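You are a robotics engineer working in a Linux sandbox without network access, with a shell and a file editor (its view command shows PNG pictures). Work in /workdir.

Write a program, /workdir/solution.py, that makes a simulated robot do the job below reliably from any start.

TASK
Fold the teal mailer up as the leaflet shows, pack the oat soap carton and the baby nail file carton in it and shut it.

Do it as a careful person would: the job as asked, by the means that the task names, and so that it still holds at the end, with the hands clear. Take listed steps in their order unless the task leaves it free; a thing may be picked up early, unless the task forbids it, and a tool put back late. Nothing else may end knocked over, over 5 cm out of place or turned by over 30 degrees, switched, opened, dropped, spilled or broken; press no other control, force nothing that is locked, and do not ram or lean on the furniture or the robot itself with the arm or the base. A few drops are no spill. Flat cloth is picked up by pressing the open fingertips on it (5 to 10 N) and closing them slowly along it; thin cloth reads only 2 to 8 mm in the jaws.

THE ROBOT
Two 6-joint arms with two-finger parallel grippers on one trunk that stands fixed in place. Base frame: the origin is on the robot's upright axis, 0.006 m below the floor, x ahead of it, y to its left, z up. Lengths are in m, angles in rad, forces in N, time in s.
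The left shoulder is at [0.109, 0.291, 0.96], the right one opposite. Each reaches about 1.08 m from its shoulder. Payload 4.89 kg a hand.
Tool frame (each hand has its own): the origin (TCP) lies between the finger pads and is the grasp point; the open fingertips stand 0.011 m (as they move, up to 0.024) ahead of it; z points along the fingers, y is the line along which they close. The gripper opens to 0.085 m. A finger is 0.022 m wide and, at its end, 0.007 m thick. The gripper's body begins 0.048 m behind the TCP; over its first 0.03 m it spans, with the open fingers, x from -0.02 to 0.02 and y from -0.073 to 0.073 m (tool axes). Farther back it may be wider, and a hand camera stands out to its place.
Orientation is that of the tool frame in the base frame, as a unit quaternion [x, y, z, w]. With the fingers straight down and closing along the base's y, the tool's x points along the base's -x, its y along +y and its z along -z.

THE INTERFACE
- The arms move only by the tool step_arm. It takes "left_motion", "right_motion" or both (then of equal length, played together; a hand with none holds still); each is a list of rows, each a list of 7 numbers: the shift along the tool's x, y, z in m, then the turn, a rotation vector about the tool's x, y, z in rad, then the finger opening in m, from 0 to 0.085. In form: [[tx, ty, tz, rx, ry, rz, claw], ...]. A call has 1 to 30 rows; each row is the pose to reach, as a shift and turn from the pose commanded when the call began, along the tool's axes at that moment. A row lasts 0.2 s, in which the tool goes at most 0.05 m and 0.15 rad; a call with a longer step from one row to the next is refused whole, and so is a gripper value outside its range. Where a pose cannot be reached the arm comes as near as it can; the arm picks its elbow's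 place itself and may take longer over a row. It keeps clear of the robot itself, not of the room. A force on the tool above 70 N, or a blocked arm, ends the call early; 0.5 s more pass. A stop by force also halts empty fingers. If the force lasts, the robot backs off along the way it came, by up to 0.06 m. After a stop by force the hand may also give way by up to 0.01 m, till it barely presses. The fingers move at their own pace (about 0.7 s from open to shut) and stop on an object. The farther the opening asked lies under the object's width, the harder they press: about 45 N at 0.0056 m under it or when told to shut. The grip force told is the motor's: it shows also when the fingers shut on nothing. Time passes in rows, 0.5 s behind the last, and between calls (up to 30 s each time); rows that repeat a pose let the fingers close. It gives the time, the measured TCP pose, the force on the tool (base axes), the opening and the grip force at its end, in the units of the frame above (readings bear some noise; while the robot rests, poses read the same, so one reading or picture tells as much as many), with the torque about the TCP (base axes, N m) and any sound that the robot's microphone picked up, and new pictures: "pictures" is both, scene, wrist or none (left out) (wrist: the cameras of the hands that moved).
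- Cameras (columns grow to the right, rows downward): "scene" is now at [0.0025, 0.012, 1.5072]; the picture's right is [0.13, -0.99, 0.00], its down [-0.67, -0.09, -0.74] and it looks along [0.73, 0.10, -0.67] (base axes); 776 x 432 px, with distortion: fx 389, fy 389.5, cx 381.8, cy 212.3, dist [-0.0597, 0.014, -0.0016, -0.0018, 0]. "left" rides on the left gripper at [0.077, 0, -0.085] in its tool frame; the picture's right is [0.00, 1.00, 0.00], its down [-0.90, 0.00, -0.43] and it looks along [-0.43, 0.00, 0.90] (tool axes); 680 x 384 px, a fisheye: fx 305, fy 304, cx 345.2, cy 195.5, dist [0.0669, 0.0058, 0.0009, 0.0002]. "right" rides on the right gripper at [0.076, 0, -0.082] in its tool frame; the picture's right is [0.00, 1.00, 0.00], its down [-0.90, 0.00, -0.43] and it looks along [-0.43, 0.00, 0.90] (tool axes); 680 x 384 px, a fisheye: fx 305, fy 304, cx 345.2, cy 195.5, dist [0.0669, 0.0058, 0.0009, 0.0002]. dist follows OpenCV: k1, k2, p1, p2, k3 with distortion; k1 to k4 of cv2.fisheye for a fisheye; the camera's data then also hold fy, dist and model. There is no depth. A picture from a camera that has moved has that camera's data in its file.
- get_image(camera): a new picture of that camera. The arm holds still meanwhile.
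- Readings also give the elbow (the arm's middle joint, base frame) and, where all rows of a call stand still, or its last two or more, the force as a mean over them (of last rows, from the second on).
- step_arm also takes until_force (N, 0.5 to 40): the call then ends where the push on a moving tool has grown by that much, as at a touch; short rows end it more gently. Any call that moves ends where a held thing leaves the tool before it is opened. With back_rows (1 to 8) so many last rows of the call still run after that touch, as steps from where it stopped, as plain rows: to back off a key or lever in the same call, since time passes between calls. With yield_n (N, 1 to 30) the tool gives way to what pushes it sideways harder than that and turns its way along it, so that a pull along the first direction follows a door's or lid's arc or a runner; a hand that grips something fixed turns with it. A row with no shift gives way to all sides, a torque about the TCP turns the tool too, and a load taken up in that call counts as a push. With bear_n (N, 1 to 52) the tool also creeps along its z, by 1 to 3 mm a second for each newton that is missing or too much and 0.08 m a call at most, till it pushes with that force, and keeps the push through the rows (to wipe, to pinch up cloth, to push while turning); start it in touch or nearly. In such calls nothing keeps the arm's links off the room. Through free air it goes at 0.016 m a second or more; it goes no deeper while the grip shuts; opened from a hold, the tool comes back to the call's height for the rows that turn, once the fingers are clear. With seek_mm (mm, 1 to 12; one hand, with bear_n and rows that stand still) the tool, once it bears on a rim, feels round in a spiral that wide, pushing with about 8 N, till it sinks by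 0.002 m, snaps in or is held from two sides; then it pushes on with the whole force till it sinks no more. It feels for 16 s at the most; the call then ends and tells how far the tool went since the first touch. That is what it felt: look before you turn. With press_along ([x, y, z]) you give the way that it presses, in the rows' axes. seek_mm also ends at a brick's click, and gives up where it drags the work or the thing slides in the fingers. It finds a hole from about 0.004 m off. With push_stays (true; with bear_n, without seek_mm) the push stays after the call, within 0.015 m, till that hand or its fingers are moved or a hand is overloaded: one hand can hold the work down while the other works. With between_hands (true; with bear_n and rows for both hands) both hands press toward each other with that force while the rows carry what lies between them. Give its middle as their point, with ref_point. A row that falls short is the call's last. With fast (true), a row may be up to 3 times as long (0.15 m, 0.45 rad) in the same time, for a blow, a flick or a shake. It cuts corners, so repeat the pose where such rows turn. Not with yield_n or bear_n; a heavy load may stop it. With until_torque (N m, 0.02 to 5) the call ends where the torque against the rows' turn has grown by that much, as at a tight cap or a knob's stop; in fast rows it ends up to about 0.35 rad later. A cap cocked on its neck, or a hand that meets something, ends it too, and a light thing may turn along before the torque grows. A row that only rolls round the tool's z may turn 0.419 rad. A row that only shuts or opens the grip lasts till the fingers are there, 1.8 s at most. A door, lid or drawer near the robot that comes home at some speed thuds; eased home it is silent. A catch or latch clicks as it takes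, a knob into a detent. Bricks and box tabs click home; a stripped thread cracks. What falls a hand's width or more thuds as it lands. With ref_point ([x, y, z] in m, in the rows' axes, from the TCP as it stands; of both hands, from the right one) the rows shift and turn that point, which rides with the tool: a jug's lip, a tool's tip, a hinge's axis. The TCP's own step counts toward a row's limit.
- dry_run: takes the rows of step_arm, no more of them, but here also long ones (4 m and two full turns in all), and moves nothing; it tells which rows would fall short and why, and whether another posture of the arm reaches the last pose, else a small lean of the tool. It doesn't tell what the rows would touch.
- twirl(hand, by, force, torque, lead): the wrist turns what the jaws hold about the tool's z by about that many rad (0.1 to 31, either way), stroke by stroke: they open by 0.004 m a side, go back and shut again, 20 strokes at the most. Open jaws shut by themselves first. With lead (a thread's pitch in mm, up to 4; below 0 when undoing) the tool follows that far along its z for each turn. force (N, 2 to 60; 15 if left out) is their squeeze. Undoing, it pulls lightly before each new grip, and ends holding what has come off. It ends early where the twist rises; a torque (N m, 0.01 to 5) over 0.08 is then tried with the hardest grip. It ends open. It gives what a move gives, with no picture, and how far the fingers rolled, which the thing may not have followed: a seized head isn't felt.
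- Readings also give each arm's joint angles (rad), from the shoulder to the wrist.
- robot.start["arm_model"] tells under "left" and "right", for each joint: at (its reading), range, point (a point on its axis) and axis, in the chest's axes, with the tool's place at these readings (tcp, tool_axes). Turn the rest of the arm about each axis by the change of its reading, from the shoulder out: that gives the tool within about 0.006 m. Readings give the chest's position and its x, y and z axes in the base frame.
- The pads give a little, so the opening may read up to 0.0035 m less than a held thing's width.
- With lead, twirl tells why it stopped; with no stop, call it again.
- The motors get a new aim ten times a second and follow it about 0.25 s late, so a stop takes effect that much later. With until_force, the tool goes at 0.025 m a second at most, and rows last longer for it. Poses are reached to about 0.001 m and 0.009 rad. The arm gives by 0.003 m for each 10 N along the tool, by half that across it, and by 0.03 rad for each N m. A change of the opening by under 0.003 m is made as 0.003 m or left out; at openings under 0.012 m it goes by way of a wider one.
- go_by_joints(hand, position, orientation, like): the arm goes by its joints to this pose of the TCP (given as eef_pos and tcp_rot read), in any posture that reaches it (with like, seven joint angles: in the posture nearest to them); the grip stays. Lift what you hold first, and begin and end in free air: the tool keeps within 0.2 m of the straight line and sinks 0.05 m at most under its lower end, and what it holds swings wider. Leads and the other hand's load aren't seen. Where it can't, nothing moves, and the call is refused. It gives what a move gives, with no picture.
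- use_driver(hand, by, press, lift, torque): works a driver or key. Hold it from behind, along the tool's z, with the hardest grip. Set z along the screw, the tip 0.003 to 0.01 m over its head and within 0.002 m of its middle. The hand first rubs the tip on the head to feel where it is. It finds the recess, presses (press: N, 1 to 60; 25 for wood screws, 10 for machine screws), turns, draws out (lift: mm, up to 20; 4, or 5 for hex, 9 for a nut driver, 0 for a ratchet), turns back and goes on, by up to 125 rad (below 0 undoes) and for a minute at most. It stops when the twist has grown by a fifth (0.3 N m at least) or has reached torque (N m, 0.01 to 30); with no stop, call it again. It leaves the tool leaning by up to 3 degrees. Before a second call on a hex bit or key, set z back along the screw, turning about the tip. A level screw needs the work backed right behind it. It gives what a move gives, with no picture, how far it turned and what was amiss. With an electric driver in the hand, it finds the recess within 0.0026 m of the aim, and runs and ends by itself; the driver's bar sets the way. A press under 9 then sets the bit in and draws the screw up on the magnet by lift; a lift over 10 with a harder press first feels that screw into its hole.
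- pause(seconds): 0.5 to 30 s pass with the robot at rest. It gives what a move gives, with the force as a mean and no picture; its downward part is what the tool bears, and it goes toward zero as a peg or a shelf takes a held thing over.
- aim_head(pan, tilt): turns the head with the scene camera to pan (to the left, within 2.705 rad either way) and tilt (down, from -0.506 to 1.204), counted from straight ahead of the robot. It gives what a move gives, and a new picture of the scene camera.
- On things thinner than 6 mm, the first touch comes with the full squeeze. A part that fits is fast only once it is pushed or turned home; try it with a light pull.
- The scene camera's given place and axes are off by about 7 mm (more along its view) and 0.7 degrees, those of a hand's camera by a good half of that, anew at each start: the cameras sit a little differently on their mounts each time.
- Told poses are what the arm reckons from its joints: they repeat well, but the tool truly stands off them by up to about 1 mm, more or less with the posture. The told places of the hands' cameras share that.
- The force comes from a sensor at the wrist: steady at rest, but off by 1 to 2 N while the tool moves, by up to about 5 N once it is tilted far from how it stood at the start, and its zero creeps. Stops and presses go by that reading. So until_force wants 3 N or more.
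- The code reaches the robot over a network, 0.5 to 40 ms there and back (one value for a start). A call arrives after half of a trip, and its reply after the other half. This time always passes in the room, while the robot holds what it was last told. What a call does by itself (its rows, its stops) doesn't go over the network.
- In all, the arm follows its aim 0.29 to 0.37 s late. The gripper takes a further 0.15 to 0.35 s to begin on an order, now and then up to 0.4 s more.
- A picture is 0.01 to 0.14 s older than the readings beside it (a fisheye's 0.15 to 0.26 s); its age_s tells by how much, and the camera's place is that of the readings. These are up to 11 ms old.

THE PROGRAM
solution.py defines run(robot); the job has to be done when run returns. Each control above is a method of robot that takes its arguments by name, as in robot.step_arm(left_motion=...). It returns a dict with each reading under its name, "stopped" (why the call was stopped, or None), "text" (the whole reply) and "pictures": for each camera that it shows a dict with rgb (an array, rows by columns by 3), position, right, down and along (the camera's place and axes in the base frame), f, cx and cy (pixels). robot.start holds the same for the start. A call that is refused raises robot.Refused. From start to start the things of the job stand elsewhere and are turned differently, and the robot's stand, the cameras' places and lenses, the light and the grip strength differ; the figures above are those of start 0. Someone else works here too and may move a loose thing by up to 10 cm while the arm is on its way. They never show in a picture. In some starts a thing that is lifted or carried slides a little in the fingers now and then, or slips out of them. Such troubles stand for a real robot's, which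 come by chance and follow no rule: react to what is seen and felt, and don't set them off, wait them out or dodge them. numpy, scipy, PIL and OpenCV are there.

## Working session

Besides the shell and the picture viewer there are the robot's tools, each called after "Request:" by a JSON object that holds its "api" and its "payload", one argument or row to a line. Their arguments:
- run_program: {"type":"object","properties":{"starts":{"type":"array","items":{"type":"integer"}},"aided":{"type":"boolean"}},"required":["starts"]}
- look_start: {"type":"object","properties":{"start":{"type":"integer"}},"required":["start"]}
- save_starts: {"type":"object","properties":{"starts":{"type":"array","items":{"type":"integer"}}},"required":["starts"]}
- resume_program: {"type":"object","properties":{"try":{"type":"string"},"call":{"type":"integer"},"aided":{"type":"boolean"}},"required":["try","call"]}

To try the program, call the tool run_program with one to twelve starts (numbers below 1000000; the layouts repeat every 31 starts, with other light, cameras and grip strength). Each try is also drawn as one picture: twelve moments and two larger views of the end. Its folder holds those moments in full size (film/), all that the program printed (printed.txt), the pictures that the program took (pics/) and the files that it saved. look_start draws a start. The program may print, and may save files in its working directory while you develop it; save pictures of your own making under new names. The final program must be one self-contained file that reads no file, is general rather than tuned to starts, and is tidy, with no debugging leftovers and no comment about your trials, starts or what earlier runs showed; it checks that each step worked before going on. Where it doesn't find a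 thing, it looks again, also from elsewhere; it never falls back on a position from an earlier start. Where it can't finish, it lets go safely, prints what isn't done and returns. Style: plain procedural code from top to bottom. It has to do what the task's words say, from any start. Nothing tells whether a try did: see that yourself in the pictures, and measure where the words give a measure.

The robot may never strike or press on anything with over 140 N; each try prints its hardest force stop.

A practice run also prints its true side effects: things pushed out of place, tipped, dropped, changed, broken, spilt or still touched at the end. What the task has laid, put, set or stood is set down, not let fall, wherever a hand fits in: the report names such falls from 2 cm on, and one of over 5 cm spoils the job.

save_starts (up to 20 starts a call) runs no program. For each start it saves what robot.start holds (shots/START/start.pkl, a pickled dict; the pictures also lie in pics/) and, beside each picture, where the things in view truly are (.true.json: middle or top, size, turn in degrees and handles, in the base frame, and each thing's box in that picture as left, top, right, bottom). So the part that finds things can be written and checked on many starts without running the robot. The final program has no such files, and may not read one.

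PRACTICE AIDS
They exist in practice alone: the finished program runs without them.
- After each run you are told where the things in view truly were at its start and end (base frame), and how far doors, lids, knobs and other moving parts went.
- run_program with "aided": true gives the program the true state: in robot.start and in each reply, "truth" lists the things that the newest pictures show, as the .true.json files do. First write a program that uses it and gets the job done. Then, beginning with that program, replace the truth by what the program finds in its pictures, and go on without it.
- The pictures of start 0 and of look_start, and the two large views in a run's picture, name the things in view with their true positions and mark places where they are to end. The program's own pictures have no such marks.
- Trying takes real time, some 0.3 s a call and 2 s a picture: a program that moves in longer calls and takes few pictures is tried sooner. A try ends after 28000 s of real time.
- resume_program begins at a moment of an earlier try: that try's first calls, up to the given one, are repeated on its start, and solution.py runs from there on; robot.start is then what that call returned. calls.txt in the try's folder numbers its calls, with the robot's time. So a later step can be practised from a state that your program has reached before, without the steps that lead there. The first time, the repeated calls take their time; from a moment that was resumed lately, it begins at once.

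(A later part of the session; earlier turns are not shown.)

Request:
{"api": "run_program", "payload": {
  "starts": [2,31,3,4,9,15,17,19,20,21],
  "aided": true
}}

```text
start 2: the program ran to its end; ended at 629 s after 336 calls; force stops 0; side effects: gift box lid is still touched; gift box flap is still touched; gift box right side is still touched; gift box right roll is still touched; picture: runs/058_start2/film.png
truly, at the start (base frame, m): teal mailer middle [0.698, 0.174, 0.75], turned -65.0 degrees; oat soap carton middle [0.667, -0.31, 0.763], turned -38.0 degrees; teal mailer inside top [0.701, 0.175, 0.752], turned -65.0 degrees; baby nail file carton middle [0.739, -0.366, 0.761], turned -38.0 degrees; teal mailer left outer wall middle [0.645, 0.287, 0.75], turned to -0.0 degrees (shut 90.0, open 0.0); teal mailer left wall top middle [0.63, 0.318, 0.75], turned to -0.0 degrees (shut 90.0, open 0.0); teal mailer left front ear middle [0.57, 0.241, 0.75], turned to -0.0 degrees (shut 90.0, open 0.0); teal mailer left back ear middle [0.727, 0.314, 0.75], turned to 0.0 degrees (shut 90.0, open 0.0); teal mailer front wall middle [0.618, 0.137, 0.75], turned to -0.0 degrees (shut 90.0, open 0.0); teal mailer back wall middle [0.777, 0.211, 0.75], turned to -0.0 degrees (shut 90.0, open 0.0); teal mailer left inner wall middle [0.615, 0.35, 0.75], turned to -0.0 degrees (shut 90.0, open 0.0); teal mailer left lid wing middle [0.811, 0.343, 0.75], turned to 0.0 degrees (shut 90.0, open 0.0); teal mailer lid middle [0.856, 0.248, 0.75], turned to -0.0 degrees (shut 90.0, open 0.0); teal mailer right outer wall middle [0.75, 0.06, 0.75], turned to 0.0 degrees (shut 90.0, open 0.0); teal mailer right front ear middle [0.668, 0.033, 0.75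], turned to -0.0 degrees (shut 90.0, open 0.0); teal mailer right back ear middle [0.825, 0.106, 0.75], turned to 0.0 degrees (shut 90.0, open 0.0)
truly, at the end (base frame, m): teal mailer middle [0.692, 0.185, 0.75], turned -93.0 degrees; oat soap carton middle [0.699, 0.22, 0.762], turned -92.0 degrees; teal mailer inside top [0.696, 0.185, 0.752], turned -93.0 degrees; baby nail file carton middle [0.695, 0.152, 0.76], turned -93.0 degrees; teal mailer right wall top middle [0.688, 0.096, 0.814], turned to 79.6 degrees (shut 90.0, open 0.0); teal mailer tuck flap middle [0.67, 0.186, 0.893], turned to 94.1 degrees (shut 90.0, open 0.0); teal mailer right lid wing middle [0.695, 0.101, 0.85], turned to 86.6 degrees (shut 90.0, open 0.0); teal mailer right outer wall middle [0.687, 0.092, 0.782], turned to 90.2 degrees (shut 90.0, open 0.0); teal mailer lid middle [0.72, 0.184, 0.861], turned to 28.6 degrees (shut 90.0, open 0.0); teal mailer left lid wing middle [0.704, 0.269, 0.85], turned to 84.3 degrees (shut 90.0, open 0.0); teal mailer left wall top middle [0.697, 0.275, 0.813], turned to 93.7 degrees (shut 90.0, open 0.0); teal mailer back wall middle [0.748, 0.182, 0.782], turned to 91.2 degrees (shut 90.0, open 0.0); teal mailer front wall middle [0.635, 0.188, 0.781], turned to 89.5 degrees (shut 90.0, open 0.0); teal mailer left inner wall middle [0.697, 0.272, 0.782], turned to 86.7 degrees (shut 90.0, open 0.0); teal mailer left outer wall middle [0.697, 0.278, 0.782], turned to 89.6 degrees (shut 90.0, open 0.0); teal mailer left front ear middle [0.665, 0.277, 0.78], turned to 89.5 degrees (shut 90.0, open 0.0)
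truly, parts that move: teal mailer left outer wall turns from 90 (shut) to 0 (open) degrees: -0 at the start, -0 to 90.5 on the way, 89.6 at the end; teal mailer left wall top turns from 90 (shut) to 0 (open) degrees: -0 at the start, -0.2 to 94.3 on the way, 93.7 at the end; teal mailer left front ear turns from 90 (shut) to 0 (open) degrees: -0 at the start, -0 to 144.1 on the way, 89.5 at the end; teal mailer left back ear turns from 90 (shut) to 0 (open) degrees: 0 at the start, 0 to 143.5 on the way, 89.5 at the end; teal mailer front wall turns from 90 (shut) to 0 (open) degrees: -0 at the start, -0 to 129.6 on the way, 89.5 at the end; teal mailer back wall turns from 90 (shut) to 0 (open) degrees: -0 at the start, -0 to 129.5 on the way, 91.2 at the end; teal mailer left inner wall turns from 90 (shut) to 0 (open) degrees: -0 at the start, -0 to 138.6 on the way, 86.7 at the end; teal mailer left lid wing turns from 90 (shut) to 0 (open) degrees: 0 at the start, 0 to 94.3 on the way, 84.3 at the end

start 31: the program ran to its end; ended at 684 s after 368 calls; force stops 0; side effects: none; picture: runs/058_start31/film.png
truly, at the start (base frame, m): teal mailer middle [0.777, 0.3, 0.748], turned -110.0 degrees; oat soap carton middle [0.978, 0.012, 0.76], turned -155.0 degrees; teal mailer inside top [0.781, 0.298, 0.749], turned -110.0 degrees; baby nail file carton middle [0.887, -0.031, 0.759], turned -155.0 degrees; teal mailer left front ear middle [0.736, 0.438, 0.748], turned to -0.0 degrees (shut 90.0, open 0.0); teal mailer front wall middle [0.695, 0.33, 0.748], turned to -0.0 degrees (shut 90.0, open 0.0); teal mailer left outer wall middle [0.821, 0.417, 0.748], turned to 0.0 degrees (shut 90.0, open 0.0); teal mailer left wall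 top middle [0.833, 0.449, 0.748], turned to -0.0 degrees (shut 90.0, open 0.0); teal mailer left inner wall middle [0.845, 0.482, 0.748], turned to -0.0 degrees (shut 90.0, open 0.0); teal mailer right front ear middle [0.656, 0.222, 0.748], turned to -0.0 degrees (shut 90.0, open 0.0); teal mailer right inner wall middle [0.71, 0.118, 0.748], turned to -0.0 degrees (shut 90.0, open 0.0)
truly, at the end (base frame, m): teal mailer middle [0.749, 0.223, 0.748], turned -87.0 degrees; teal mailer right wall top middle [0.754, 0.133, 0.811], turned to 79.8 degrees (shut 90.0, open 0.0); teal mailer left wall top middle [0.744, 0.313, 0.811], turned to 81.6 degrees (shut 90.0, open 0.0); teal mailer right outer wall middle [0.754, 0.129, 0.779], turned to 89.7 degrees (shut 90.0, open 0.0); teal mailer left outer wall middle [0.744, 0.316, 0.779], turned to 89.6 degrees (shut 90.0, open 0.0); teal mailer right lid wing middle [0.754, 0.14, 0.785], turned to 88.6 degrees (shut 90.0, open 0.0); teal mailer right inner wall middle [0.753, 0.136, 0.781], turned to 99.9 degrees (shut 90.0, open 0.0); teal mailer left inner wall middle [0.745, 0.309, 0.781], turned to 97.7 degrees (shut 90.0, open 0.0); teal mailer lid middle [0.749, 0.223, 0.808], turned to 91.2 degrees (shut 90.0, open 0.0); teal mailer front wall middle [0.692, 0.22, 0.779], turned to 89.2 degrees (shut 90.0, open 0.0); gift tray middle [0.939, -0.011, 0.751], turned -155.0 degrees
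truly, parts that move: teal mailer left front ear turns from 90 (shut) to 0 (open) degrees: -0 at the start, -0 to 145.6 on the way, 89.5 at the end; teal mailer front wall turns from 90 (shut) to 0 (open) degrees: -0 at the start, -0 to 129.1 on the way, 89.2 at the end; teal mailer left outer wall turns from 90 (shut) to 0 (open) degrees: 0 at the start, 0 to 90.5 on the way, 89.6 at the end; teal mailer left wall top turns from 90 (shut) to 0 (open) degrees: -0 at the start, -0.2 to 82.9 on the way, 81.6 at the end; teal mailer left inner wall turns from 90 (shut) to 0 (open) degrees: -0 at the start, -0 to 140.3 on the way, 97.7 at the end; teal mailer right front ear turns from 90 (shut) to 0 (open) degrees: -0 at the start, -0 to 143.6 on the way, 89.5 at the end; teal mailer right inner wall turns from 90 (shut) to 0 (open) degrees: -0 at the start, -0 to 140 on the way, 99.9 at the end; teal mailer right back ear turns from 90 (shut) to 0 (open) degrees: 0 at the start, 0 to 145 on the way, 89.5 at the end

start 3: the program ran to its end; ended at 684 s after 359 calls; force stops 0; side effects: none; picture: runs/058_start3/film.png
truly, at the start (base frame, m): teal mailer middle [0.747, 0.231, 0.733], turned -110.0 degrees; oat soap carton middle [0.854, -0.111, 0.746], turned -39.0 degrees; teal mailer inside top [0.751, 0.23, 0.734], turned -110.0 degrees; baby nail file carton middle [0.932, -0.175, 0.745], turned -39.0 degrees; teal mailer left front ear middle [0.704, 0.368, 0.733], turned to -0.0 degrees (shut 90.0, open 0.0); teal mailer front wall middle [0.664, 0.26, 0.733], turned to -0.0 degrees (shut 90.0, open 0.0); teal mailer left outer wall middle [0.789, 0.349, 0.733], turned to 0.0 degrees (shut 90.0, open 0.0); teal mailer left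 wall top middle [0.801, 0.382, 0.733], turned to -0.0 degrees (shut 90.0, open 0.0); teal mailer left inner wall middle [0.812, 0.414, 0.733], turned to -0.0 degrees (shut 90.0, open 0.0); teal mailer right front ear middle [0.627, 0.152, 0.733], turned to -0.0 degrees (shut 90.0, open 0.0); teal mailer left back ear middle [0.867, 0.31, 0.733], turned to 0.0 degrees (shut 90.0, open 0.0); teal mailer back wall middle [0.83, 0.202, 0.733], turned to -0.0 degrees (shut 90.0, open 0.0); teal mailer right outer wall middle [0.705, 0.113, 0.733], turned to 0.0 degrees (shut 90.0, open 0.0); teal mailer right wall top middle [0.693, 0.08, 0.733], turned to -0.0 degrees (shut 90.0, open 0.0); teal mailer right back ear middle [0.79, 0.094, 0.733], turned to 0.0 degrees (shut 90.0, open 0.0); teal mailer left lid wing middle [0.947, 0.272, 0.733], turned to 0.0 degrees (shut 90.0, open 0.0)
truly, at the end (base frame, m): teal mailer middle [0.751, 0.172, 0.733], turned -95.0 degrees; teal mailer right wall top middle [0.743, 0.082, 0.797], turned to 79.3 degrees (shut 90.0, open 0.0); teal mailer left wall top middle [0.76, 0.261, 0.797], turned to 81.4 degrees (shut 90.0, open 0.0); teal mailer right outer wall middle [0.743, 0.079, 0.765], turned to 89.7 degrees (shut 90.0, open 0.0); teal mailer left outer wall middle [0.76, 0.265, 0.765], turned to 89.6 degrees (shut 90.0, open 0.0); teal mailer right lid wing middle [0.745, 0.089, 0.771], turned to 89.0 degrees (shut 90.0, open 0.0); teal mailer right inner wall middle [0.743, 0.086, 0.766], turned to 99.9 degrees (shut 90.0, open 0.0); teal mailer left inner wall middle [0.76, 0.258, 0.766], turned to 97.9 degrees (shut 90.0, open 0.0); teal mailer lid middle [0.752, 0.172, 0.794], turned to 91.1 degrees (shut 90.0,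 open 0.0); teal mailer front wall middle [0.695, 0.177, 0.764], turned to 89.2 degrees (shut 90.0, open 0.0); gift tray middle [0.893, -0.143, 0.737], turned -39.0 degrees
truly, parts that move: teal mailer left front ear turns from 90 (shut) to 0 (open) degrees: -0 at the start, -0 to 145.7 on the way, 89.5 at the end; teal mailer front wall turns from 90 (shut) to 0 (open) degrees: -0 at the start, -0 to 128.6 on the way, 89.2 at the end; teal mailer left outer wall turns from 90 (shut) to 0 (open) degrees: 0 at the start, 0 to 90.4 on the way, 89.6 at the end; teal mailer left wall top turns from 90 (shut) to 0 (open) degrees: -0 at the start, -0.4 to 82.7 on the way, 81.4 at the end; teal mailer left inner wall turns from 90 (shut) to 0 (open) degrees: -0 at the start, -0 to 137.2 on the way, 97.9 at the end; teal mailer right front ear turns from 90 (shut) to 0 (open) degrees: -0 at the start, -0 to 142.3 on the way, 89.5 at the end; teal mailer left back ear turns from 90 (shut) to 0 (open) degrees: 0 at the start, 0 to 144.5 on the way, 89.5 at the end; teal mailer back wall turns from 90 (shut) to 0 (open) degrees: -0 at the start, -0 to 127.9 on the way, 91.1 at the end

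start 4: the program ran to its end; ended at 671 s after 357 calls; force stops 0; side effects: none; picture: runs/058_start4/film.png
truly, at the start (base frame, m): teal mailer middle [0.656, 0.315, 0.734], turned -77.0 degrees; oat soap carton middle [0.824, -0.005, 0.747], turned -129.0 degrees; teal mailer inside top [0.66, 0.316, 0.736], turned -77.0 degrees; baby nail file carton middle [0.766, -0.076, 0.745], turned -129.0 degrees; teal mailer front wall middle [0.571, 0.296, 0.734], turned to -0.0 degrees (shut 90.0, open 0.0); teal mailer left front ear middle [0.547, 0.408, 0.734], turned to -0.0 degrees (shut 90.0, open 0.0); teal mailer left outer wall middle [0.629, 0.437, 0.734], turned to 0.0 degrees (shut 90.0, open 0.0); teal mailer left wall top middle [0.621, 0.471, 0.734], turned to -0.0 degrees (shut 90.0, open 0.0); teal mailer left inner wall middle [0.614, 0.505, 0.734], turned to -0.0 degrees (shut 90.0, open 0.0); teal mailer back wall middle [0.742, 0.335, 0.734], turned to -0.0 degrees (shut 90.0, open 0.0); teal mailer right front ear middle [0.597, 0.184, 0.734], turned to -0.0 degrees (shut 90.0, open 0.0); teal mailer left back ear middle [0.716, 0.446, 0.734], turned to 0.0 degrees (shut 90.0, open 0.0); teal mailer right outer wall middle [0.684, 0.193, 0.734], turned to 0.0 degrees (shut 90.0, open 0.0); teal mailer right wall top middle [0.691, 0.159, 0.734], turned to -0.0 degrees (shut 90.0, open 0.0); teal mailer right back ear middle [0.766, 0.222, 0.734], turned to 0.0 degrees (shut 90.0, open 0.0); teal mailer lid middle [0.826, 0.354, 0.734], turned to -0.0 degrees (shut 90.0, open 0.0)
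truly, at the end (base frame, m): teal mailer middle [0.672, 0.273, 0.734], turned -88.0 degrees; teal mailer left wall top middle [0.67, 0.363, 0.798], turned to 82.9 degrees (shut 90.0, open 0.0); teal mailer right wall top middle [0.675, 0.183, 0.797], turned to 92.6 degrees (shut 90.0, open 0.0); teal mailer left outer wall middle [0.67, 0.367, 0.766], turned to 89.6 degrees (shut 90.0, open 0.0); teal mailer left inner wall middle [0.67, 0.36, 0.767], turned to 96.4 degrees (shut 90.0, open 0.0); teal mailer right outer wall middle [0.675, 0.18, 0.766], turned to 89.6 degrees (shut 90.0, open 0.0); teal mailer right lid wing middle [0.676, 0.191, 0.772], turned to 88.9 degrees (shut 90.0, open 0.0); teal mailer right inner wall middle [0.675, 0.187, 0.766], turned to 86.9 degrees (shut 90.0, open 0.0); teal mailer lid middle [0.673, 0.273, 0.795], turned to 91.2 degrees (shut 90.0, open 0.0); teal mailer front wall middle [0.615, 0.272, 0.765], turned to 89.2 degrees (shut 90.0, open 0.0); gift tray middle [0.795, -0.04, 0.738], turned -129.0 degrees
truly, parts that move: teal mailer front wall turns from 90 (shut) to 0 (open) degrees: -0 at the start, -0 to 129.9 on the way, 89.2 at the end; teal mailer left front ear turns from 90 (shut) to 0 (open) degrees: -0 at the start, -0 to 145.9 on the way, 89.5 at the end; teal mailer left outer wall turns from 90 (shut) to 0 (open) degrees: 0 at the start, 0 to 90.5 on the way, 89.6 at the end; teal mailer left wall top turns from 90 (shut) to 0 (open) degrees: -0 at the start, -0.3 to 83.1 on the way, 82.9 at the end; teal mailer left inner wall turns from 90 (shut) to 0 (open) degrees: -0 at the start, -0 to 140.2 on the way, 96.4 at the end; teal mailer back wall turns from 90 (shut) to 0 (open) degrees: -0 at the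 start, -0 to 132.9 on the way, 91.2 at the end; teal mailer right front ear turns from 90 (shut) to 0 (open) degrees: -0 at the start, -0 to 142.8 on the way, 89.5 at the end; teal mailer left back ear turns from 90 (shut) to 0 (open) degrees: 0 at the start, -1.4 to 144.1 on the way, 89.5 at the end

start 9: the program ran to its end; ended at 636 s after 350 calls; force stops 0; side effects: none; picture: runs/058_start9/film.png
truly, at the start (base frame, m): teal mailer middle [0.683, 0.18, 0.744], turned -85.0 degrees; oat soap carton middle [0.685, -0.233, 0.758], turned -19.0 degrees; teal mailer inside top [0.687, 0.18, 0.745], turned -85.0 degrees; baby nail file carton middle [0.779, -0.266, 0.755], turned -19.0 degrees; teal mailer left wall top middle [0.67, 0.339, 0.744], turned to -0.0 degrees (shut 90.0, open 0.0); teal mailer left outer wall middle [0.672, 0.304, 0.744], turned to 0.0 degrees (shut 90.0, open 0.0); teal mailer left front ear middle [0.587, 0.287, 0.744], turned to -0.0 degrees (shut 90.0, open 0.0); teal mailer left inner wall middle [0.667, 0.373, 0.744], turned to -0.0 degrees (shut 90.0, open 0.0); teal mailer left back ear middle [0.76, 0.301, 0.744], turned to 0.0 degrees (shut 90.0, open 0.0); teal mailer front wall middle [0.595, 0.172, 0.744], turned to -0.0 degrees (shut 90.0, open 0.0); teal mailer back wall middle [0.771, 0.187, 0.744], turned to -0.0 degrees (shut 90.0, open 0.0); teal mailer left lid wing middle [0.848, 0.299, 0.744], turned to 0.0 degrees (shut 90.0, open 0.0); teal mailer lid middle [0.857, 0.194, 0.744], turned to -0.0 degrees (shut 90.0, open 0.0); gift tray middle [0.732, -0.249, 0.747], turned -19.0 degrees; teal mailer right front ear middle [0.606, 0.058, 0.744], turned to -0.0 degrees (shut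 90.0, open 0.0); teal mailer right outer wall middle [0.693, 0.055, 0.744], turned to 0.0 degrees (shut 90.0, open 0.0)
truly, at the end (base frame, m): teal mailer middle [0.68, 0.188, 0.744], turned -96.0 degrees; teal mailer right wall top middle [0.669, 0.098, 0.808], turned to 80.0 degrees (shut 90.0, open 0.0); teal mailer left wall top middle [0.69, 0.278, 0.808], turned to 78.8 degrees (shut 90.0, open 0.0); teal mailer right outer wall middle [0.669, 0.095, 0.776], turned to 89.7 degrees (shut 90.0, open 0.0); teal mailer left outer wall middle [0.69, 0.281, 0.776], turned to 89.7 degrees (shut 90.0, open 0.0); teal mailer right inner wall middle [0.67, 0.102, 0.777], turned to 99.6 degrees (shut 90.0, open 0.0); teal mailer left inner wall middle [0.689, 0.274, 0.777], turned to 100.4 degrees (shut 90.0, open 0.0); teal mailer lid middle [0.68, 0.188, 0.805], turned to 91.2 degrees (shut 90.0, open 0.0); teal mailer front wall middle [0.623, 0.194, 0.775], turned to 89.2 degrees (shut 90.0, open 0.0); gift tray middle [0.733, -0.25, 0.747], turned -19.0 degrees
truly, parts that move: teal mailer left wall top turns from 90 (shut) to 0 (open) degrees: -0 at the start, -0.3 to 80.2 on the way, 78.8 at the end; teal mailer left outer wall turns from 90 (shut) to 0 (open) degrees: 0 at the start, 0 to 90.5 on the way, 89.7 at the end; teal mailer left front ear turns from 90 (shut) to 0 (open) degrees: -0 at the start, -0 to 144.9 on the way, 89.5 at the end; teal mailer left inner wall turns from 90 (shut) to 0 (open) degrees: -0 at the start, -0 to 140.3 on the way, 100.4 at the end; teal mailer left back ear turns from 90 (shut) to 0 (open) degrees: 0 at the start, 0 to 143.8 on the way, 89.5 at the end; teal mailer front wall turns from 90 (shut) to 0 (open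) degrees: -0 at the start, -0 to 127.7 on the way, 89.2 at the end; teal mailer back wall turns from 90 (shut) to 0 (open) degrees: -0 at the start, -0 to 131.2 on the way, 91.1 at the end; teal mailer left lid wing turns from 90 (shut) to 0 (open) degrees: 0 at the start, 0 to 93.8 on the way, 89 at the end

start 15: the program ran to its end; ended at 660 s after 353 calls; force stops 0; side effects: none; picture: runs/058_start15/film.png
truly, at the start (base frame, m): teal mailer middle [0.642, 0.232, 0.748], turned -120.0 degrees; oat soap carton middle [0.82, -0.172, 0.76], turned 111.0 degrees; teal mailer inside top [0.645, 0.23, 0.749], turned -120.0 degrees; baby nail file carton middle [0.784, -0.078, 0.759], turned 111.0 degrees; teal mailer front wall middle [0.566, 0.276, 0.748], turned to -0.0 degrees (shut 90.0, open 0.0); teal mailer left front ear middle [0.624, 0.375, 0.748], turned to -0.0 degrees (shut 90.0, open 0.0); teal mailer right front ear middle [0.51, 0.176, 0.748], turned to -0.0 degrees (shut 90.0, open 0.0); teal mailer left outer wall middle [0.704, 0.341, 0.748], turned to 0.0 degrees (shut 90.0, open 0.0); teal mailer right outer wall middle [0.58, 0.124, 0.748], turned to 0.0 degrees (shut 90.0, open 0.0); teal mailer back wall middle [0.718, 0.188, 0.748], turned to -0.0 degrees (shut 90.0, open 0.0); teal mailer left wall top middle [0.722, 0.371, 0.748], turned to -0.0 degrees (shut 90.0, open 0.0); teal mailer left back ear middle [0.774, 0.289, 0.748], turned to 0.0 degrees (shut 90.0, open 0.0); teal mailer right wall top middle [0.562, 0.094, 0.748], turned to -0.0 degrees (shut 90.0, open 0.0); teal mailer left inner wall middle [0.739, 0.401, 0.748], turned to -0.0 degrees (shut 90.0, open 0.0); teal mailer right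 back ear middle [0.66, 0.09, 0.748], turned to 0.0 degrees (shut 90.0, open 0.0); teal mailer right inner wall middle [0.545, 0.064, 0.748], turned to -0.0 degrees (shut 90.0, open 0.0)
truly, at the end (base frame, m): teal mailer middle [0.657, 0.24, 0.748], turned -87.0 degrees; teal mailer right wall top middle [0.661, 0.15, 0.811], turned to 79.4 degrees (shut 90.0, open 0.0); teal mailer left wall top middle [0.652, 0.33, 0.81], turned to 93.5 degrees (shut 90.0, open 0.0); teal mailer right outer wall middle [0.661, 0.146, 0.779], turned to 89.7 degrees (shut 90.0, open 0.0); teal mailer left outer wall middle [0.652, 0.333, 0.779], turned to 89.6 degrees (shut 90.0, open 0.0); teal mailer right inner wall middle [0.661, 0.153, 0.781], turned to 100.2 degrees (shut 90.0, open 0.0); teal mailer left inner wall middle [0.652, 0.326, 0.779], turned to 85.9 degrees (shut 90.0, open 0.0); teal mailer lid middle [0.657, 0.24, 0.808], turned to 91.1 degrees (shut 90.0, open 0.0); teal mailer front wall middle [0.6, 0.237, 0.779], turned to 89.2 degrees (shut 90.0, open 0.0); gift tray middle [0.802, -0.125, 0.751], turned 111.0 degrees
truly, parts that move: teal mailer front wall turns from 90 (shut) to 0 (open) degrees: -0 at the start, -0 to 127.2 on the way, 89.2 at the end; teal mailer left front ear turns from 90 (shut) to 0 (open) degrees: -0 at the start, -0 to 142.2 on the way, 89.5 at the end; teal mailer right front ear turns from 90 (shut) to 0 (open) degrees: -0 at the start, -0 to 142.2 on the way, 89.5 at the end; teal mailer left outer wall turns from 90 (shut) to 0 (open) degrees: 0 at the start, 0 to 90.6 on the way, 89.6 at the end; teal mailer right outer wall turns from 90 (shut) to 0 (open) degrees: 0 at the start, 0 to 90.5 on the way, 89.7 at the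 end; teal mailer back wall turns from 90 (shut) to 0 (open) degrees: -0 at the start, -0 to 132.5 on the way, 91.2 at the end; teal mailer left wall top turns from 90 (shut) to 0 (open) degrees: -0 at the start, -0.2 to 94.9 on the way, 93.5 at the end; teal mailer left back ear turns from 90 (shut) to 0 (open) degrees: 0 at the start, -1.4 to 144.2 on the way, 89.5 at the end

start 17: the program ran to its end; ended at 331 s after 191 calls; force stops 3, the hardest at 83 N; side effects: gift box is still touched; gift box left inner is still touched; picture: runs/058_start17/film.png
truly, at the start (base frame, m): teal mailer middle [0.696, 0.079, 0.747], turned -92.0 degrees; oat soap carton middle [0.836, -0.267, 0.759], turned 30.0 degrees; teal mailer inside top [0.7, 0.079, 0.748], turned -92.0 degrees; baby nail file carton middle [0.916, -0.221, 0.758], turned 30.0 degrees; teal mailer left inner wall middle [0.702, 0.273, 0.747], turned to -0.0 degrees (shut 90.0, open 0.0); teal mailer left wall top middle [0.701, 0.238, 0.747], turned to -0.0 degrees (shut 90.0, open 0.0); teal mailer left outer wall middle [0.7, 0.204, 0.747], turned to 0.0 degrees (shut 90.0, open 0.0); teal mailer left front ear middle [0.613, 0.196, 0.747], turned to -0.0 degrees (shut 90.0, open 0.0); teal mailer left back ear middle [0.786, 0.191, 0.747], turned to 0.0 degrees (shut 90.0, open 0.0); teal mailer front wall middle [0.608, 0.081, 0.747], turned to -0.0 degrees (shut 90.0, open 0.0); teal mailer right inner wall middle [0.69, -0.115, 0.747], turned to -0.0 degrees (shut 90.0, open 0.0); teal mailer right front ear middle [0.606, -0.034, 0.747], turned to -0.0 degrees (shut 90.0, open 0.0); teal mailer left lid wing middle [0.874, 0.178, 0.747], turned to 0.0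 degrees (shut 90.0, open 0.0); teal mailer back wall middle [0.784, 0.076, 0.747], turned to -0.0 degrees (shut 90.0, open 0.0); teal mailer right wall top middle [0.691, -0.081, 0.747], turned to -0.0 degrees (shut 90.0, open 0.0); teal mailer right outer wall middle [0.692, -0.046, 0.747], turned to 0.0 degrees (shut 90.0, open 0.0)
truly, at the end (base frame, m): teal mailer middle [0.656, 0.08, 0.747], turned -85.0 degrees; oat soap carton middle [0.836, -0.267, 0.759], turned 30.0 degrees; teal mailer inside top [0.66, 0.081, 0.748], turned -85.0 degrees; teal mailer left inner wall middle [0.648, 0.166, 0.782], turned to 114.3 degrees (shut 90.0, open 0.0); teal mailer left outer wall middle [0.647, 0.173, 0.779], turned to 90.0 degrees (shut 90.0, open 0.0); teal mailer left front ear middle [0.612, 0.167, 0.78], turned to 89.6 degrees (shut 90.0, open 0.0); teal mailer right back ear middle [0.701, -0.01, 0.78], turned to 80.4 degrees (shut 90.0, open 0.0); teal mailer right front ear middle [0.628, -0.016, 0.78], turned to 81.3 degrees (shut 90.0, open 0.0); teal mailer back wall middle [0.716, 0.086, 0.778], turned to 82.0 degrees (shut 90.0, open 0.0); teal mailer front wall middle [0.595, 0.075, 0.778], turned to 82.0 degrees (shut 90.0, open 0.0); teal mailer right outer wall middle [0.667, -0.044, 0.747], turned to 0.2 degrees (shut 90.0, open 0.0); teal mailer left lid wing middle [0.743, 0.192, 0.855], turned to 24.7 degrees (shut 90.0, open 0.0); teal mailer right wall top middle [0.671, -0.079, 0.747], turned to -0.0 degrees (shut 90.0, open 0.0); teal mailer lid middle [0.759, 0.09, 0.848], turned to -37.1 degrees (shut 90.0, open 0.0); teal mailer right lid wing middle [0.769, -0.015, 0.848], turned to 0.3 degrees (shut 90.0, open 0.0); teal mailer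 right inner wall middle [0.674, -0.113, 0.747], turned to -0.0 degrees (shut 90.0, open 0.0)
truly, parts that move: teal mailer left inner wall turns from 90 (shut) to 0 (open) degrees: -0 at the start, -0 to 140.1 on the way, 114.3 at the end; teal mailer left wall top turns from 90 (shut) to 0 (open) degrees: -0 at the start, -0.2 to 69.5 on the way, 63.6 at the end; teal mailer left outer wall turns from 90 (shut) to 0 (open) degrees: 0 at the start, 0 to 90.5 on the way, 90 at the end; teal mailer left front ear turns from 90 (shut) to 0 (open) degrees: -0 at the start, -0 to 143.8 on the way, 89.6 at the end; teal mailer left back ear turns from 90 (shut) to 0 (open) degrees: 0 at the start, 0 to 143.3 on the way, 89.6 at the end; teal mailer front wall turns from 90 (shut) to 0 (open) degrees: -0 at the start, -0 to 129.1 on the way, 82 at the end; teal mailer right inner wall turns from 90 (shut) to 0 (open) degrees: -0 at the start, -0 to -0 on the way, -0 at the end; teal mailer right front ear turns from 90 (shut) to 0 (open) degrees: -0 at the start, -0 to 143.9 on the way, 81.3 at the end

start 19: the program ran to its end; ended at 646 s after 357 calls; force stops 0; side effects: none; picture: runs/058_start19/film.png
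truly, at the start (base frame, m): teal mailer middle [0.715, 0.195, 0.747], turned -111.0 degrees; oat soap carton middle [0.783, -0.15, 0.76], turned -118.0 degrees; teal mailer inside top [0.719, 0.194, 0.748], turned -111.0 degrees; baby nail file carton middle [0.737, -0.237, 0.758], turned -118.0 degrees; teal mailer front wall middle [0.634, 0.227, 0.747], turned to -0.0 degrees (shut 90.0, open 0.0); teal mailer right front ear middle [0.593, 0.12, 0.747], turned to -0.0 degrees (shut 90.0, open 0.0); teal mailer left front ear middle [0.677, 0.334, 0.747], turned to -0.0 degrees (shut 90.0, open 0.0); teal mailer right outer wall middle [0.67, 0.079, 0.747], turned to 0.0 degrees (shut 90.0, open 0.0); teal mailer left outer wall middle [0.761, 0.311, 0.747], turned to 0.0 degrees (shut 90.0, open 0.0); teal mailer right wall top middle [0.657, 0.046, 0.747], turned to -0.0 degrees (shut 90.0, open 0.0); teal mailer left wall top middle [0.774, 0.344, 0.747], turned to -0.0 degrees (shut 90.0, open 0.0); teal mailer back wall middle [0.798, 0.163, 0.747], turned to -0.0 degrees (shut 90.0, open 0.0); teal mailer right inner wall middle [0.645, 0.014, 0.747], turned to -0.0 degrees (shut 90.0, open 0.0); teal mailer left inner wall middle [0.786, 0.376, 0.747], turned to -0.0 degrees (shut 90.0, open 0.0); teal mailer right back ear middle [0.754, 0.056, 0.747], turned to 0.0 degrees (shut 90.0, open 0.0); teal mailer left back ear middle [0.838, 0.27, 0.747], turned to 0.0 degrees (shut 90.0, open 0.0)
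truly, at the end (base frame, m): teal mailer middle [0.666, 0.195, 0.747], turned -83.0 degrees; teal mailer right wall top middle [0.676, 0.105, 0.81], turned to 92.7 degrees (shut 90.0, open 0.0); teal mailer left wall top middle [0.655, 0.284, 0.81], turned to 87.5 degrees (shut 90.0, open 0.0); teal mailer right outer wall middle [0.677, 0.102, 0.779], turned to 89.6 degrees (shut 90.0, open 0.0); teal mailer left outer wall middle [0.654, 0.288, 0.779], turned to 89.6 degrees (shut 90.0, open 0.0); teal mailer right lid wing middle [0.676, 0.113, 0.784], turned to 88.5 degrees (shut 90.0, open 0.0); teal mailer right inner wall middle [0.676, 0.109, 0.779], turned to 87.1 degrees (shut 90.0, open 0.0); teal mailer left inner wall middle [0.655, 0.281, 0.779], turned to 91.9 degrees (shut 90.0, open 0.0); teal mailer lid middle [0.666, 0.195, 0.808], turned to 91.2 degrees (shut 90.0, open 0.0); teal mailer front wall middle [0.609, 0.188, 0.778], turned to 89.2 degrees (shut 90.0, open 0.0); gift tray middle [0.76, -0.194, 0.75], turned -118.0 degrees
truly, parts that move: teal mailer front wall turns from 90 (shut) to 0 (open) degrees: -0 at the start, -0 to 130.5 on the way, 89.2 at the end; teal mailer right front ear turns from 90 (shut) to 0 (open) degrees: -0 at the start, -0 to 143.1 on the way, 89.5 at the end; teal mailer left front ear turns from 90 (shut) to 0 (open) degrees: -0 at the start, -0 to 142.9 on the way, 89.5 at the end; teal mailer right outer wall turns from 90 (shut) to 0 (open) degrees: 0 at the start, 0 to 90.5 on the way, 89.6 at the end; teal mailer left outer wall turns from 90 (shut) to 0 (open) degrees: 0 at the start, 0 to 90.5 on the way, 89.6 at the end; teal mailer right wall top turns from 90 (shut) to 0 (open) degrees: -0 at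 the start, -0 to 94.1 on the way, 92.7 at the end; teal mailer left wall top turns from 90 (shut) to 0 (open) degrees: -0 at the start, -0.2 to 88.8 on the way, 87.5 at the end; teal mailer back wall turns from 90 (shut) to 0 (open) degrees: -0 at the start, -0 to 132.9 on the way, 91.2 at the end

start 20: the program ran to its end; ended at 639 s after 361 calls; force stops 0; side effects: none; picture: runs/058_start20/film.png
truly, at the start (base frame, m): teal mailer middle [0.671, 0.029, 0.734], turned -117.0 degrees; oat soap carton middle [0.669, -0.31, 0.746], turned -96.0 degrees; teal mailer inside top [0.675, 0.027, 0.735], turned -117.0 degrees; baby nail file carton middle [0.659, -0.402, 0.745], turned -96.0 degrees; teal mailer left front ear middle [0.646, 0.17, 0.734], turned to -0.0 degrees (shut 90.0, open 0.0); teal mailer left outer wall middle [0.728, 0.14, 0.734], turned to 0.0 degrees (shut 90.0, open 0.0); teal mailer left wall top middle [0.744, 0.171, 0.734], turned to -0.0 degrees (shut 90.0, open 0.0); teal mailer left inner wall middle [0.759, 0.202, 0.734], turned to -0.0 degrees (shut 90.0, open 0.0); teal mailer front wall middle [0.593, 0.068, 0.734], turned to -0.0 degrees (shut 90.0, open 0.0); teal mailer left back ear middle [0.801, 0.092, 0.734], turned to 0.0 degrees (shut 90.0, open 0.0); teal mailer back wall middle [0.75, -0.011, 0.734], turned to -0.0 degrees (shut 90.0, open 0.0); gift tray middle [0.664, -0.356, 0.738], turned -96.0 degrees; teal mailer right front ear middle [0.542, -0.035, 0.734], turned to -0.0 degrees (shut 90.0, open 0.0); teal mailer left lid wing middle [0.875, 0.043, 0.734], turned to 0.0 degrees (shut 90.0, open 0.0); teal mailer right outer wall middle [0.615, -0.083, 0.734], turned to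 0.0 degrees (shut 90.0, open 0.0); teal mailer lid middle [0.827, -0.05, 0.734], turned to -0.0 degrees (shut 90.0, open 0.0)
truly, at the end (base frame, m): teal mailer middle [0.663, 0.045, 0.734], turned -104.0 degrees; teal mailer right wall top middle [0.642, -0.043, 0.797], turned to 80.1 degrees (shut 90.0, open 0.0); teal mailer left wall top middle [0.684, 0.133, 0.797], turned to 82.0 degrees (shut 90.0, open 0.0); teal mailer right outer wall middle [0.641, -0.046, 0.766], turned to 89.7 degrees (shut 90.0, open 0.0); teal mailer left outer wall middle [0.685, 0.136, 0.766], turned to 89.6 degrees (shut 90.0, open 0.0); teal mailer right inner wall middle [0.643, -0.039, 0.767], turned to 99.6 degrees (shut 90.0, open 0.0); teal mailer left inner wall middle [0.683, 0.129, 0.767], turned to 97.3 degrees (shut 90.0, open 0.0); teal mailer lid middle [0.663, 0.045, 0.795], turned to 91.2 degrees (shut 90.0, open 0.0); teal mailer front wall middle [0.608, 0.058, 0.765], turned to 89.2 degrees (shut 90.0, open 0.0); gift tray middle [0.664, -0.356, 0.738], turned -96.0 degrees
truly, parts that move: teal mailer left front ear turns from 90 (shut) to 0 (open) degrees: -0 at the start, -0 to 142.8 on the way, 89.5 at the end; teal mailer left outer wall turns from 90 (shut) to 0 (open) degrees: 0 at the start, 0 to 90.5 on the way, 89.6 at the end; teal mailer left wall top turns from 90 (shut) to 0 (open) degrees: -0 at the start, -0.3 to 83.4 on the way, 82 at the end; teal mailer left inner wall turns from 90 (shut) to 0 (open) degrees: -0 at the start, -0 to 141.7 on the way, 97.3 at the end; teal mailer front wall turns from 90 (shut) to 0 (open) degrees: -0 at the start, -0 to 131.9 on the way, 89.2 at the end; teal mailer left back ear turns from 90 (shut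) to 0 (open) degrees: 0 at the start, 0 to 142.7 on the way, 89.5 at the end; teal mailer back wall turns from 90 (shut) to 0 (open) degrees: -0 at the start, -0 to 132.9 on the way, 91.2 at the end; teal mailer right front ear turns from 90 (shut) to 0 (open) degrees: -0 at the start, -0 to 142.3 on the way, 89.5 at the end

start 21: the program ran to its end; ended at 609 s after 347 calls; force stops 0; side effects: none; picture: runs/058_start21/film.png
truly, at the start (base frame, m): teal mailer middle [0.742, 0.099, 0.744], turned -78.0 degrees; oat soap carton middle [0.724, -0.206, 0.757], turned -34.0 degrees; teal mailer inside top [0.746, 0.1, 0.745], turned -78.0 degrees; baby nail file carton middle [0.798, -0.257, 0.756], turned -34.0 degrees; teal mailer left wall top middle [0.709, 0.256, 0.744], turned to -0.0 degrees (shut 90.0, open 0.0); teal mailer left inner wall middle [0.702, 0.289, 0.744], turned to -0.0 degrees (shut 90.0, open 0.0); teal mailer left outer wall middle [0.716, 0.222, 0.744], turned to 0.0 degrees (shut 90.0, open 0.0); teal mailer left front ear middle [0.634, 0.194, 0.744], turned to -0.0 degrees (shut 90.0, open 0.0); teal mailer left back ear middle [0.803, 0.23, 0.744], turned to 0.0 degrees (shut 90.0, open 0.0); teal mailer front wall middle [0.656, 0.081, 0.744], turned to -0.0 degrees (shut 90.0, open 0.0); teal mailer back wall middle [0.829, 0.117, 0.744], turned to -0.0 degrees (shut 90.0, open 0.0); gift tray middle [0.761, -0.231, 0.748], turned -34.0 degrees; teal mailer left lid wing middle [0.892, 0.238, 0.744], turned to 0.0 degrees (shut 90.0, open 0.0); teal mailer lid middle [0.913, 0.135, 0.744], turned to -0.0 degrees (shut 90.0, open 0.0); teal mailer right front ear middle [0.681, -0.031, 0.744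], turned to -0.0 degrees (shut 90.0, open 0.0); teal mailer right outer wall middle [0.768, -0.023, 0.744], turned to 0.0 degrees (shut 90.0, open 0.0)
truly, at the end (base frame, m): teal mailer middle [0.72, 0.174, 0.744], turned -98.0 degrees; teal mailer right wall top middle [0.707, 0.084, 0.808], turned to 79.6 degrees (shut 90.0, open 0.0); teal mailer left wall top middle [0.734, 0.263, 0.808], turned to 78.7 degrees (shut 90.0, open 0.0); teal mailer right outer wall middle [0.707, 0.081, 0.776], turned to 89.7 degrees (shut 90.0, open 0.0); teal mailer left outer wall middle [0.734, 0.266, 0.776], turned to 89.7 degrees (shut 90.0, open 0.0); teal mailer right lid wing middle [0.709, 0.092, 0.782], turned to 88.8 degrees (shut 90.0, open 0.0); teal mailer right inner wall middle [0.708, 0.088, 0.777], turned to 99.9 degrees (shut 90.0, open 0.0); teal mailer left inner wall middle [0.733, 0.259, 0.777], turned to 100.5 degrees (shut 90.0, open 0.0); teal mailer lid middle [0.721, 0.174, 0.805], turned to 91.1 degrees (shut 90.0, open 0.0); teal mailer front wall middle [0.664, 0.182, 0.775], turned to 89.3 degrees (shut 90.0, open 0.0); gift tray middle [0.761, -0.231, 0.748], turned -34.0 degrees
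truly, parts that move: teal mailer left wall top turns from 90 (shut) to 0 (open) degrees: -0 at the start, -0.4 to 80.1 on the way, 78.7 at the end; teal mailer left inner wall turns from 90 (shut) to 0 (open) degrees: -0 at the start, -0 to 138.7 on the way, 100.5 at the end; teal mailer left outer wall turns from 90 (shut) to 0 (open) degrees: 0 at the start, 0 to 90.5 on the way, 89.7 at the end; teal mailer left front ear turns from 90 (shut) to 0 (open) degrees: -0 at the start, -0 to 145 on the way, 89.5 at the end; teal mailer left back ear turns from 90 (shut) to 0 (open) degrees: 0 at the start, 0 to 143.6 on the way, 89.5 at the end; teal mailer front wall turns from 90 (shut) to 0 (open) degrees: -0 at the start, -0 to 128.2 on the way, 89.3 at the end; teal mailer back wall turns from 90 (shut) to 0 (open) degrees: -0 at the start, -0 to 130.4 on the way, 91.1 at the end; teal mailer left lid wing turns from 90 (shut) to 0 (open) degrees: 0 at the start, 0 to 94.6 on the way, 89 at the end
```

```bash
cd /workdir && for f in runs/058_*; do echo $f $(grep -E 'FAILED|== END' $f/log.txt); done
```

```text
runs/058_start15 == END @353 t=660 real=1161
runs/058_start17 FAILED sides Trouble('the left tabs did not click')
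runs/058_start19 == END @357 t=646 real=1142
runs/058_start2 FAILED home Trouble('the left hand was stopped on its way')
runs/058_start20 == END @361 t=638 real=1130
runs/058_start21 == END @347 t=609 real=1078
runs/058_start3 == END @359 t=684 real=1182
runs/058_start31 == END @368 t=684 real=1222
runs/058_start4 == END @357 t=671 real=1208
runs/058_start9 == END @350 t=636 real=1123
```

```bash
cd /workdir; sed -n '/== home/,$p' runs/058_start2/log.txt | sed -E 's/(soap|file)\[([^ ]+) ([^ ]+)[^]]*\]/\1\3/g' | cut -c1-200 | tail -9; grep -E 'roll_|seat_side|hold_down' runs/058_start17/log.txt | tail -52 | cut -c1-150
```

```text
325 let_wing_go:1330 r[120.7 -48.5 109.3] F[1.7 -1.4 1.9] g13.9/0.1 M[-2.1 -5.2 0.3 0.4 0. ] soap-0.1 file-0.5 lid=30 rw=86
326 pin_mailer:1389 r[159.1 0.5 114.2] F[-0.2 -0.4 -0.3] g72.1/0.1 M[-2. -6.2 0.3 0.4 0. ] tuck=75
328 TRACK 0.05 M[1.4 -1.6 0.3 0.3 0. ] rw 94/86
329 hold_down:614 r[99.1 -0.3 74.2] F[-0.5 -0. -0.2] g72.1/0.1 lw=85
330 hold_down:615 r[99.3 -0.1 64.6] F[-0.1 -0.6 1.2] g72.1/0.4 STOP 
331 hold_down:617 r[98.1 0.7 63.5] F[2.1 -4. 26.6] g73.1/15.6 
332 steer_tuck_flap_in:1397 l[-9.3 -14. 137.2] F[-1.3 6.7 3.1] g52.4/7.9 STOP stopped in row 4 (right hand): the held thing left the tool M[-1. -6.9 0.3 3.3 0. ] soap-2.8 file-0.2 tuck=97
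333 steer_tuck_flap_in:1397 l[-9.2 -14.8 137.1] F[0.3 1.5 2.8] g54.4/2.5 STOP stopped in row 2 (left hand): the held thing left the tool tuck=94
FAILED home Trouble('the left hand was stopped on its way')
62 hold_down:615 l[-44.9 17.6 3.8] F[0.1 0.1 0.6] g40.2/0.0 STOP 
63 hold_down:617 l[-44.4 17.6 3.2] F[-2.3 -8.4 30.7] g41.3/9.1 
91 hold_down:614 r[39.6 0.7 18.1] F[-0.2 1.5 0.6] g30.0/0.0 
92 hold_down:615 r[40. 0.3 7.8] F[1.1 1. 1.9] g30.0/0.0 STOP 
93 hold_down:617 r[39.9 1. 6.9] F[3.4 -4.2 30.4] g31.6/7.2 
141 roll_side:1009 l[-211.4 -0.5 23.7] F[-0.1 0.9 -1. ] g13.7/0.1 lo=22
142 roll_side:1010 l[-93.6 0.8 90.4] F[-1.9 1.2 -0.9] g59.7/0.1 M[0.1 -1.2 3.5 -0.1 2. ] li=37 lt=8 lo=81 lbe=89 lfe=89 ro=2 lw=21
143 roll_inner_wall:994 l[-78.4 0.2 80.3] F[-1.5 1.3 -0.6] g60.1/0.5 M[-0.9 -1.1 0.5 -0.1 0. ] lo=90
144 roll_inner_wall:994 l[-75.3 0.4 72.8] F[-0.2 0.8 1.4] g60.1/1.6 lt=12 li=47
145 roll_inner_wall:994 l[-73.8 -0.1 63.5] F[-0.2 1.2 1.4] g60.1/1.0 li=62 front=92
146 roll_inner_wall:994 l[-74.7 0. 57.9] F[-0.7 1.2 1.1] g53.0/0.7 li=76
147 roll_inner_wall:994 l[-75. -0.1 53.8] F[-0.4 0.7 1.6] g48.4/0.8 li=87
148 roll_inner_wall:994 l[-75.5 0. 50.2] F[0. -1. 1.3] g44.5/0.7 li=98
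149 roll_inner_wall:994 l[-77.3 0.2 46.4] F[-0.2 0.2 1.3] g39.8/0.2 li=109
150 roll_inner_wall:994 l[-78.8 0.1 42. ] F[0.4 0.2 1.5] g34.7/0.9 li=119
151 roll_inner_wall:994 l[-81.7 0.5 39.4] F[0.4 0.6 1.7] g30.0/0.6 lt=10 li=129 lo=88
152 roll_inner_wall:994 l[-83. 0.4 37.2] F[1.3 0.6 4. ] g24.2/1.3 lt=7 li=140 lo=90
153 roll_inner_wall:994 l[-84.7 0.1 36. ] F[5.4 1. 4.6] g20.3/16.6 lt=15 lw=24
154 roll_side:1017 l[-89.3 0.2 34.3] F[1.8 0.3 5.3] g12.5/21.4 lt=44 li=128 rbe=81
156 hold_down:614 r[39.7 -0.1 17.7] F[0.3 1.8 0.3] g30.8/0.0 M[0.1 -1.2 0.5 -0.1 0. ] lt=54 li=123
157 hold_down:615 r[40. -0.1 8.2] F[0.8 0.8 1.1] g30.4/0.0 STOP M[0.2 -0.2 0.5 -0.1 0. ]
158 hold_down:617 r[39.9 0.5 7.1] F[2.5 -6.2 32.2] g30.8/7.1 
159 roll_side:1021 l[-87.9 -0.6 33.8] F[2.3 -0.5 0.5] g15.2/1.0 lt=45 back=85 front=86
160 seat_side:1032 l[-89.7 35.9 24.4] F[-0.4 0.9 0.6] g9.7/7.9 lt=58
161 seat_side:1037 l[-89.6 35.2 17.9] F[-2.7 1. -0.5] g10.1/5.6 STOP stopped in row 3 (left hand): the held thing left the tool li=116 lt=63 back=82 f
162 seat_side:1037 l[-90. 35.4 18. ] F[-3.3 -1.9 16.6] g9.4/27.1 
163 seat_side:1037 l[-89.9 35.4 18. ] F[-3.6 -2.6 25.6] g9.4/27.5 
164 seat_side:1037 l[-89.9 35.4 18. ] F[-4.7 -2.8 34.1] g9.4/27.4 
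165 seat_side:1037 l[-89.9 35.4 18.1] F[-5.2 -3.4 42.9] g9.4/27.4 
166 seat_side:1037 l[-88.3 35. 16.5] F[-4.5 -2.5 49.6] g12.5/1.2 li=108 lt=69
167 seat_side:1037 l[-88.1 34.9 16.3] F[-5.7 -1.7 58.8] g12.9/2.5 
168 seat_side:1037 l[-88. 34.7 15.9] F[-6.3 -1.5 67.7] g12.9/2.6 
169 seat_side:1037 l[-87.8 35.4 15.4] F[-1.4 -0.4 5. ] g12.5/1.7 STOP stopped in row 2 (left hand): the force on the tool passed its limit at 83 N (th
170 seat_side:1040 l[-89.7 37. 20.6] F[1.5 1.3 -3. ] g12.5/0.2 M[-0.7 0.9 0.5 -0.1 0. ] li=114 lt=63
171 seat_side:1032 l[-90.5 36.6 20.8] F[1.2 2.2 -1.6] g9.4/23.6 li=120 lt=60
172 seat_side:1037 l[-90.5 36.7 20.8] F[-1.4 0.5 23.2] g9.4/24.2 
173 seat_side:1037 l[-90.4 36.6 20.8] F[-3. -3.5 31.6] g9.4/23.7 
174 seat_side:1037 l[-90.4 36.7 20.6] F[-3.7 -4.2 40.2] g9.4/23.9 
175 seat_side:1037 l[-89. 35.1 17. ] F[-1.5 -3.9 46.2] g12.1/0.7 li=108 lt=69
176 seat_side:1037 l[-88.9 34.8 16.6] F[0.2 -3.6 54.2] g12.1/0.0 
177 seat_side:1037 l[-89. 34.5 16.4] F[-0.6 -3. 63.1] g12.5/0.3 
178 seat_side:1037 l[-88.6 35.1 16.7] F[-1.1 2.3 3.2] g12.5/0.8 STOP stopped in row 3 (left hand): the force on the tool passed its limit at 83 N (the
179 seat_side:1040 l[-91.1 36.1 20.4] F[1.3 1.4 -3. ] g12.5/1.0 M[-1.6 2. 0.5 -0.1 0. ] li=114 lt=63
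180 seat_side:1032 l[-91. 36. 20.4] F[0. 2.3 -1.6] g9.4/23.4 li=120 lt=60
181 seat_side:1037 l[-91. 36.1 20.4] F[-0.4 -2.6 24.1] g9.4/23.2 
182 seat_side:1037 l[-91. 36. 20.3] F[-1.1 -3. 32.2] g9.4/23.3 
183 seat_side:1037 l[-91. 36.1 20.3] F[-1.7 -3.8 40.5] g9.4/23.4 
184 seat_side:1037 l[-90. 34.6 17. ] F[-0.5 -3.7 46.8] g12.5/0.2 li=108 lt=69
185 seat_side:1037 l[-89.9 34.5 16.5] F[-0.6 -3.1 54.4] g12.1/0.0 
186 seat_side:1037 l[-89.8 34.1 16.1] F[-1. -2.4 63.4] g12.1/0.1 
187 seat_side:1037 l[-89.4 34.7 16.2] F[-1.2 2.4 4. ] g12.5/1.4 STOP stopped in row 3 (left hand): the force on the tool passed its limit at 83 N (the
188 seat_side:1040 l[-91.8 35.9 20.4] F[1.5 1.8 -3.3] g12.5/0.2 li=114 lt=64
```

```bash
cd /workdir && cat > t8.py <<'E'
import sys,re,glob
for f in sorted(glob.glob(f'runs/{sys.argv[1]}*/log.txt')):
    st={}; out=''; last=''
    for l in open(f):
        st.update(re.findall(r'(\w+)=(-?\d+)',l))
        m=re.match(r'\d+ seat_side:(\d+) ([lr])\[([^]]*)\] F\[([^]]*)\] g([\d.]+)/([\d.]+)',l)
        if m:
            h=m[2]; p=list(map(float,m[3].split())); F=list(map(float,m[4].split()))
            if h!=last: out+='\n'+f.split('/')[1][4:]+' '+h; last=h; n=0
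            n+=1
            if (F[2]>float(sys.argv[2]) or 'click' in l) and n<int((sys.argv+[12])[3]): out+=f" |x{abs(p[0]):.1f} z{p[2]:.0f} F{F[2]:.0f} g{m[5]}/{float(m[6]):.0f} {st[h+'t']}+{st[h+'i']}"+'C'*l.count('click')
    print(out[1:])
E
python t8.py 058 36
```

```text
start15 l |x91.4 z20 F36 g9.1/8 69+111 |x91.6 z19 F44 g9.1/9 71+109 |x91.5 z15 F48 g12.0/0 95+86CC
start15 r |x90.9 z19 F40 g9.9/10 80+100CC
start17 l |x89.9 z18 F43 g9.4/27 63+116 |x88.3 z16 F50 g12.5/1 69+108 |x88.1 z16 F59 g12.9/2 69+108 |x88.0 z16 F68 g12.9/3 69+108
start19 l |x91.1 z22 F37 g9.2/31 59+121 |x91.1 z22 F45 g9.2/31 59+121 |x89.9 z15 F42 g12.0/0 89+92CC
start19 r |x90.8 z18 F38 g9.6/17 72+110 |x89.8 z15 F40 g15.6/0 94+86CC
start2 l |x89.0 z18 F38 g9.5/4 71+109 |x89.3 z16 F45 g9.2/38 77+103 |x87.9 z15 F52 g11.9/0 94+86CC
start2 r |x90.8 z16 F27 g9.5/10 81+100CC
start20 l |x90.4 z17 F39 g9.2/6 70+110 |x90.1 z17 F47 g9.2/5 73+107 |x88.7 z14 F52 g12.8/1 83+97CC
start20 r |x90.5 z17 F27 g10.0/7 81+99CC
start21 l |x91.5 z18 F38 g9.5/10 80+100CC
start21 r |x91.4 z18 F30 g9.5/9 81+100CC
start3 l |x91.7 z16 F34 g9.7/5 82+98CC
start3 r |x91.0 z17 F37 g9.7/8 81+100CC
start31 l |x91.1 z21 F39 g9.5/20 81+99CC
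start31 r |x89.2 z19 F37 g10.4/10 72+108 |x89.0 z18 F42 g10.4/11 80+100CC
start4 l |x89.0 z22 F41 g9.2/33 60+120 |x87.6 z16 F43 g12.0/1 83+97CC
start4 r |x91.4 z22 F37 g9.2/28 60+120 |x91.4 z22 F44 g9.2/28 60+120 |x89.6 z16 F43 g12.4/1 94+86CC
start9 l |x90.8 z17 F39 g9.6/7 76+104 |x91.1 z16 F46 g9.6/7 80+100CC
start9 r |x91.0 z17 F29 g9.6/8 81+100CC
```

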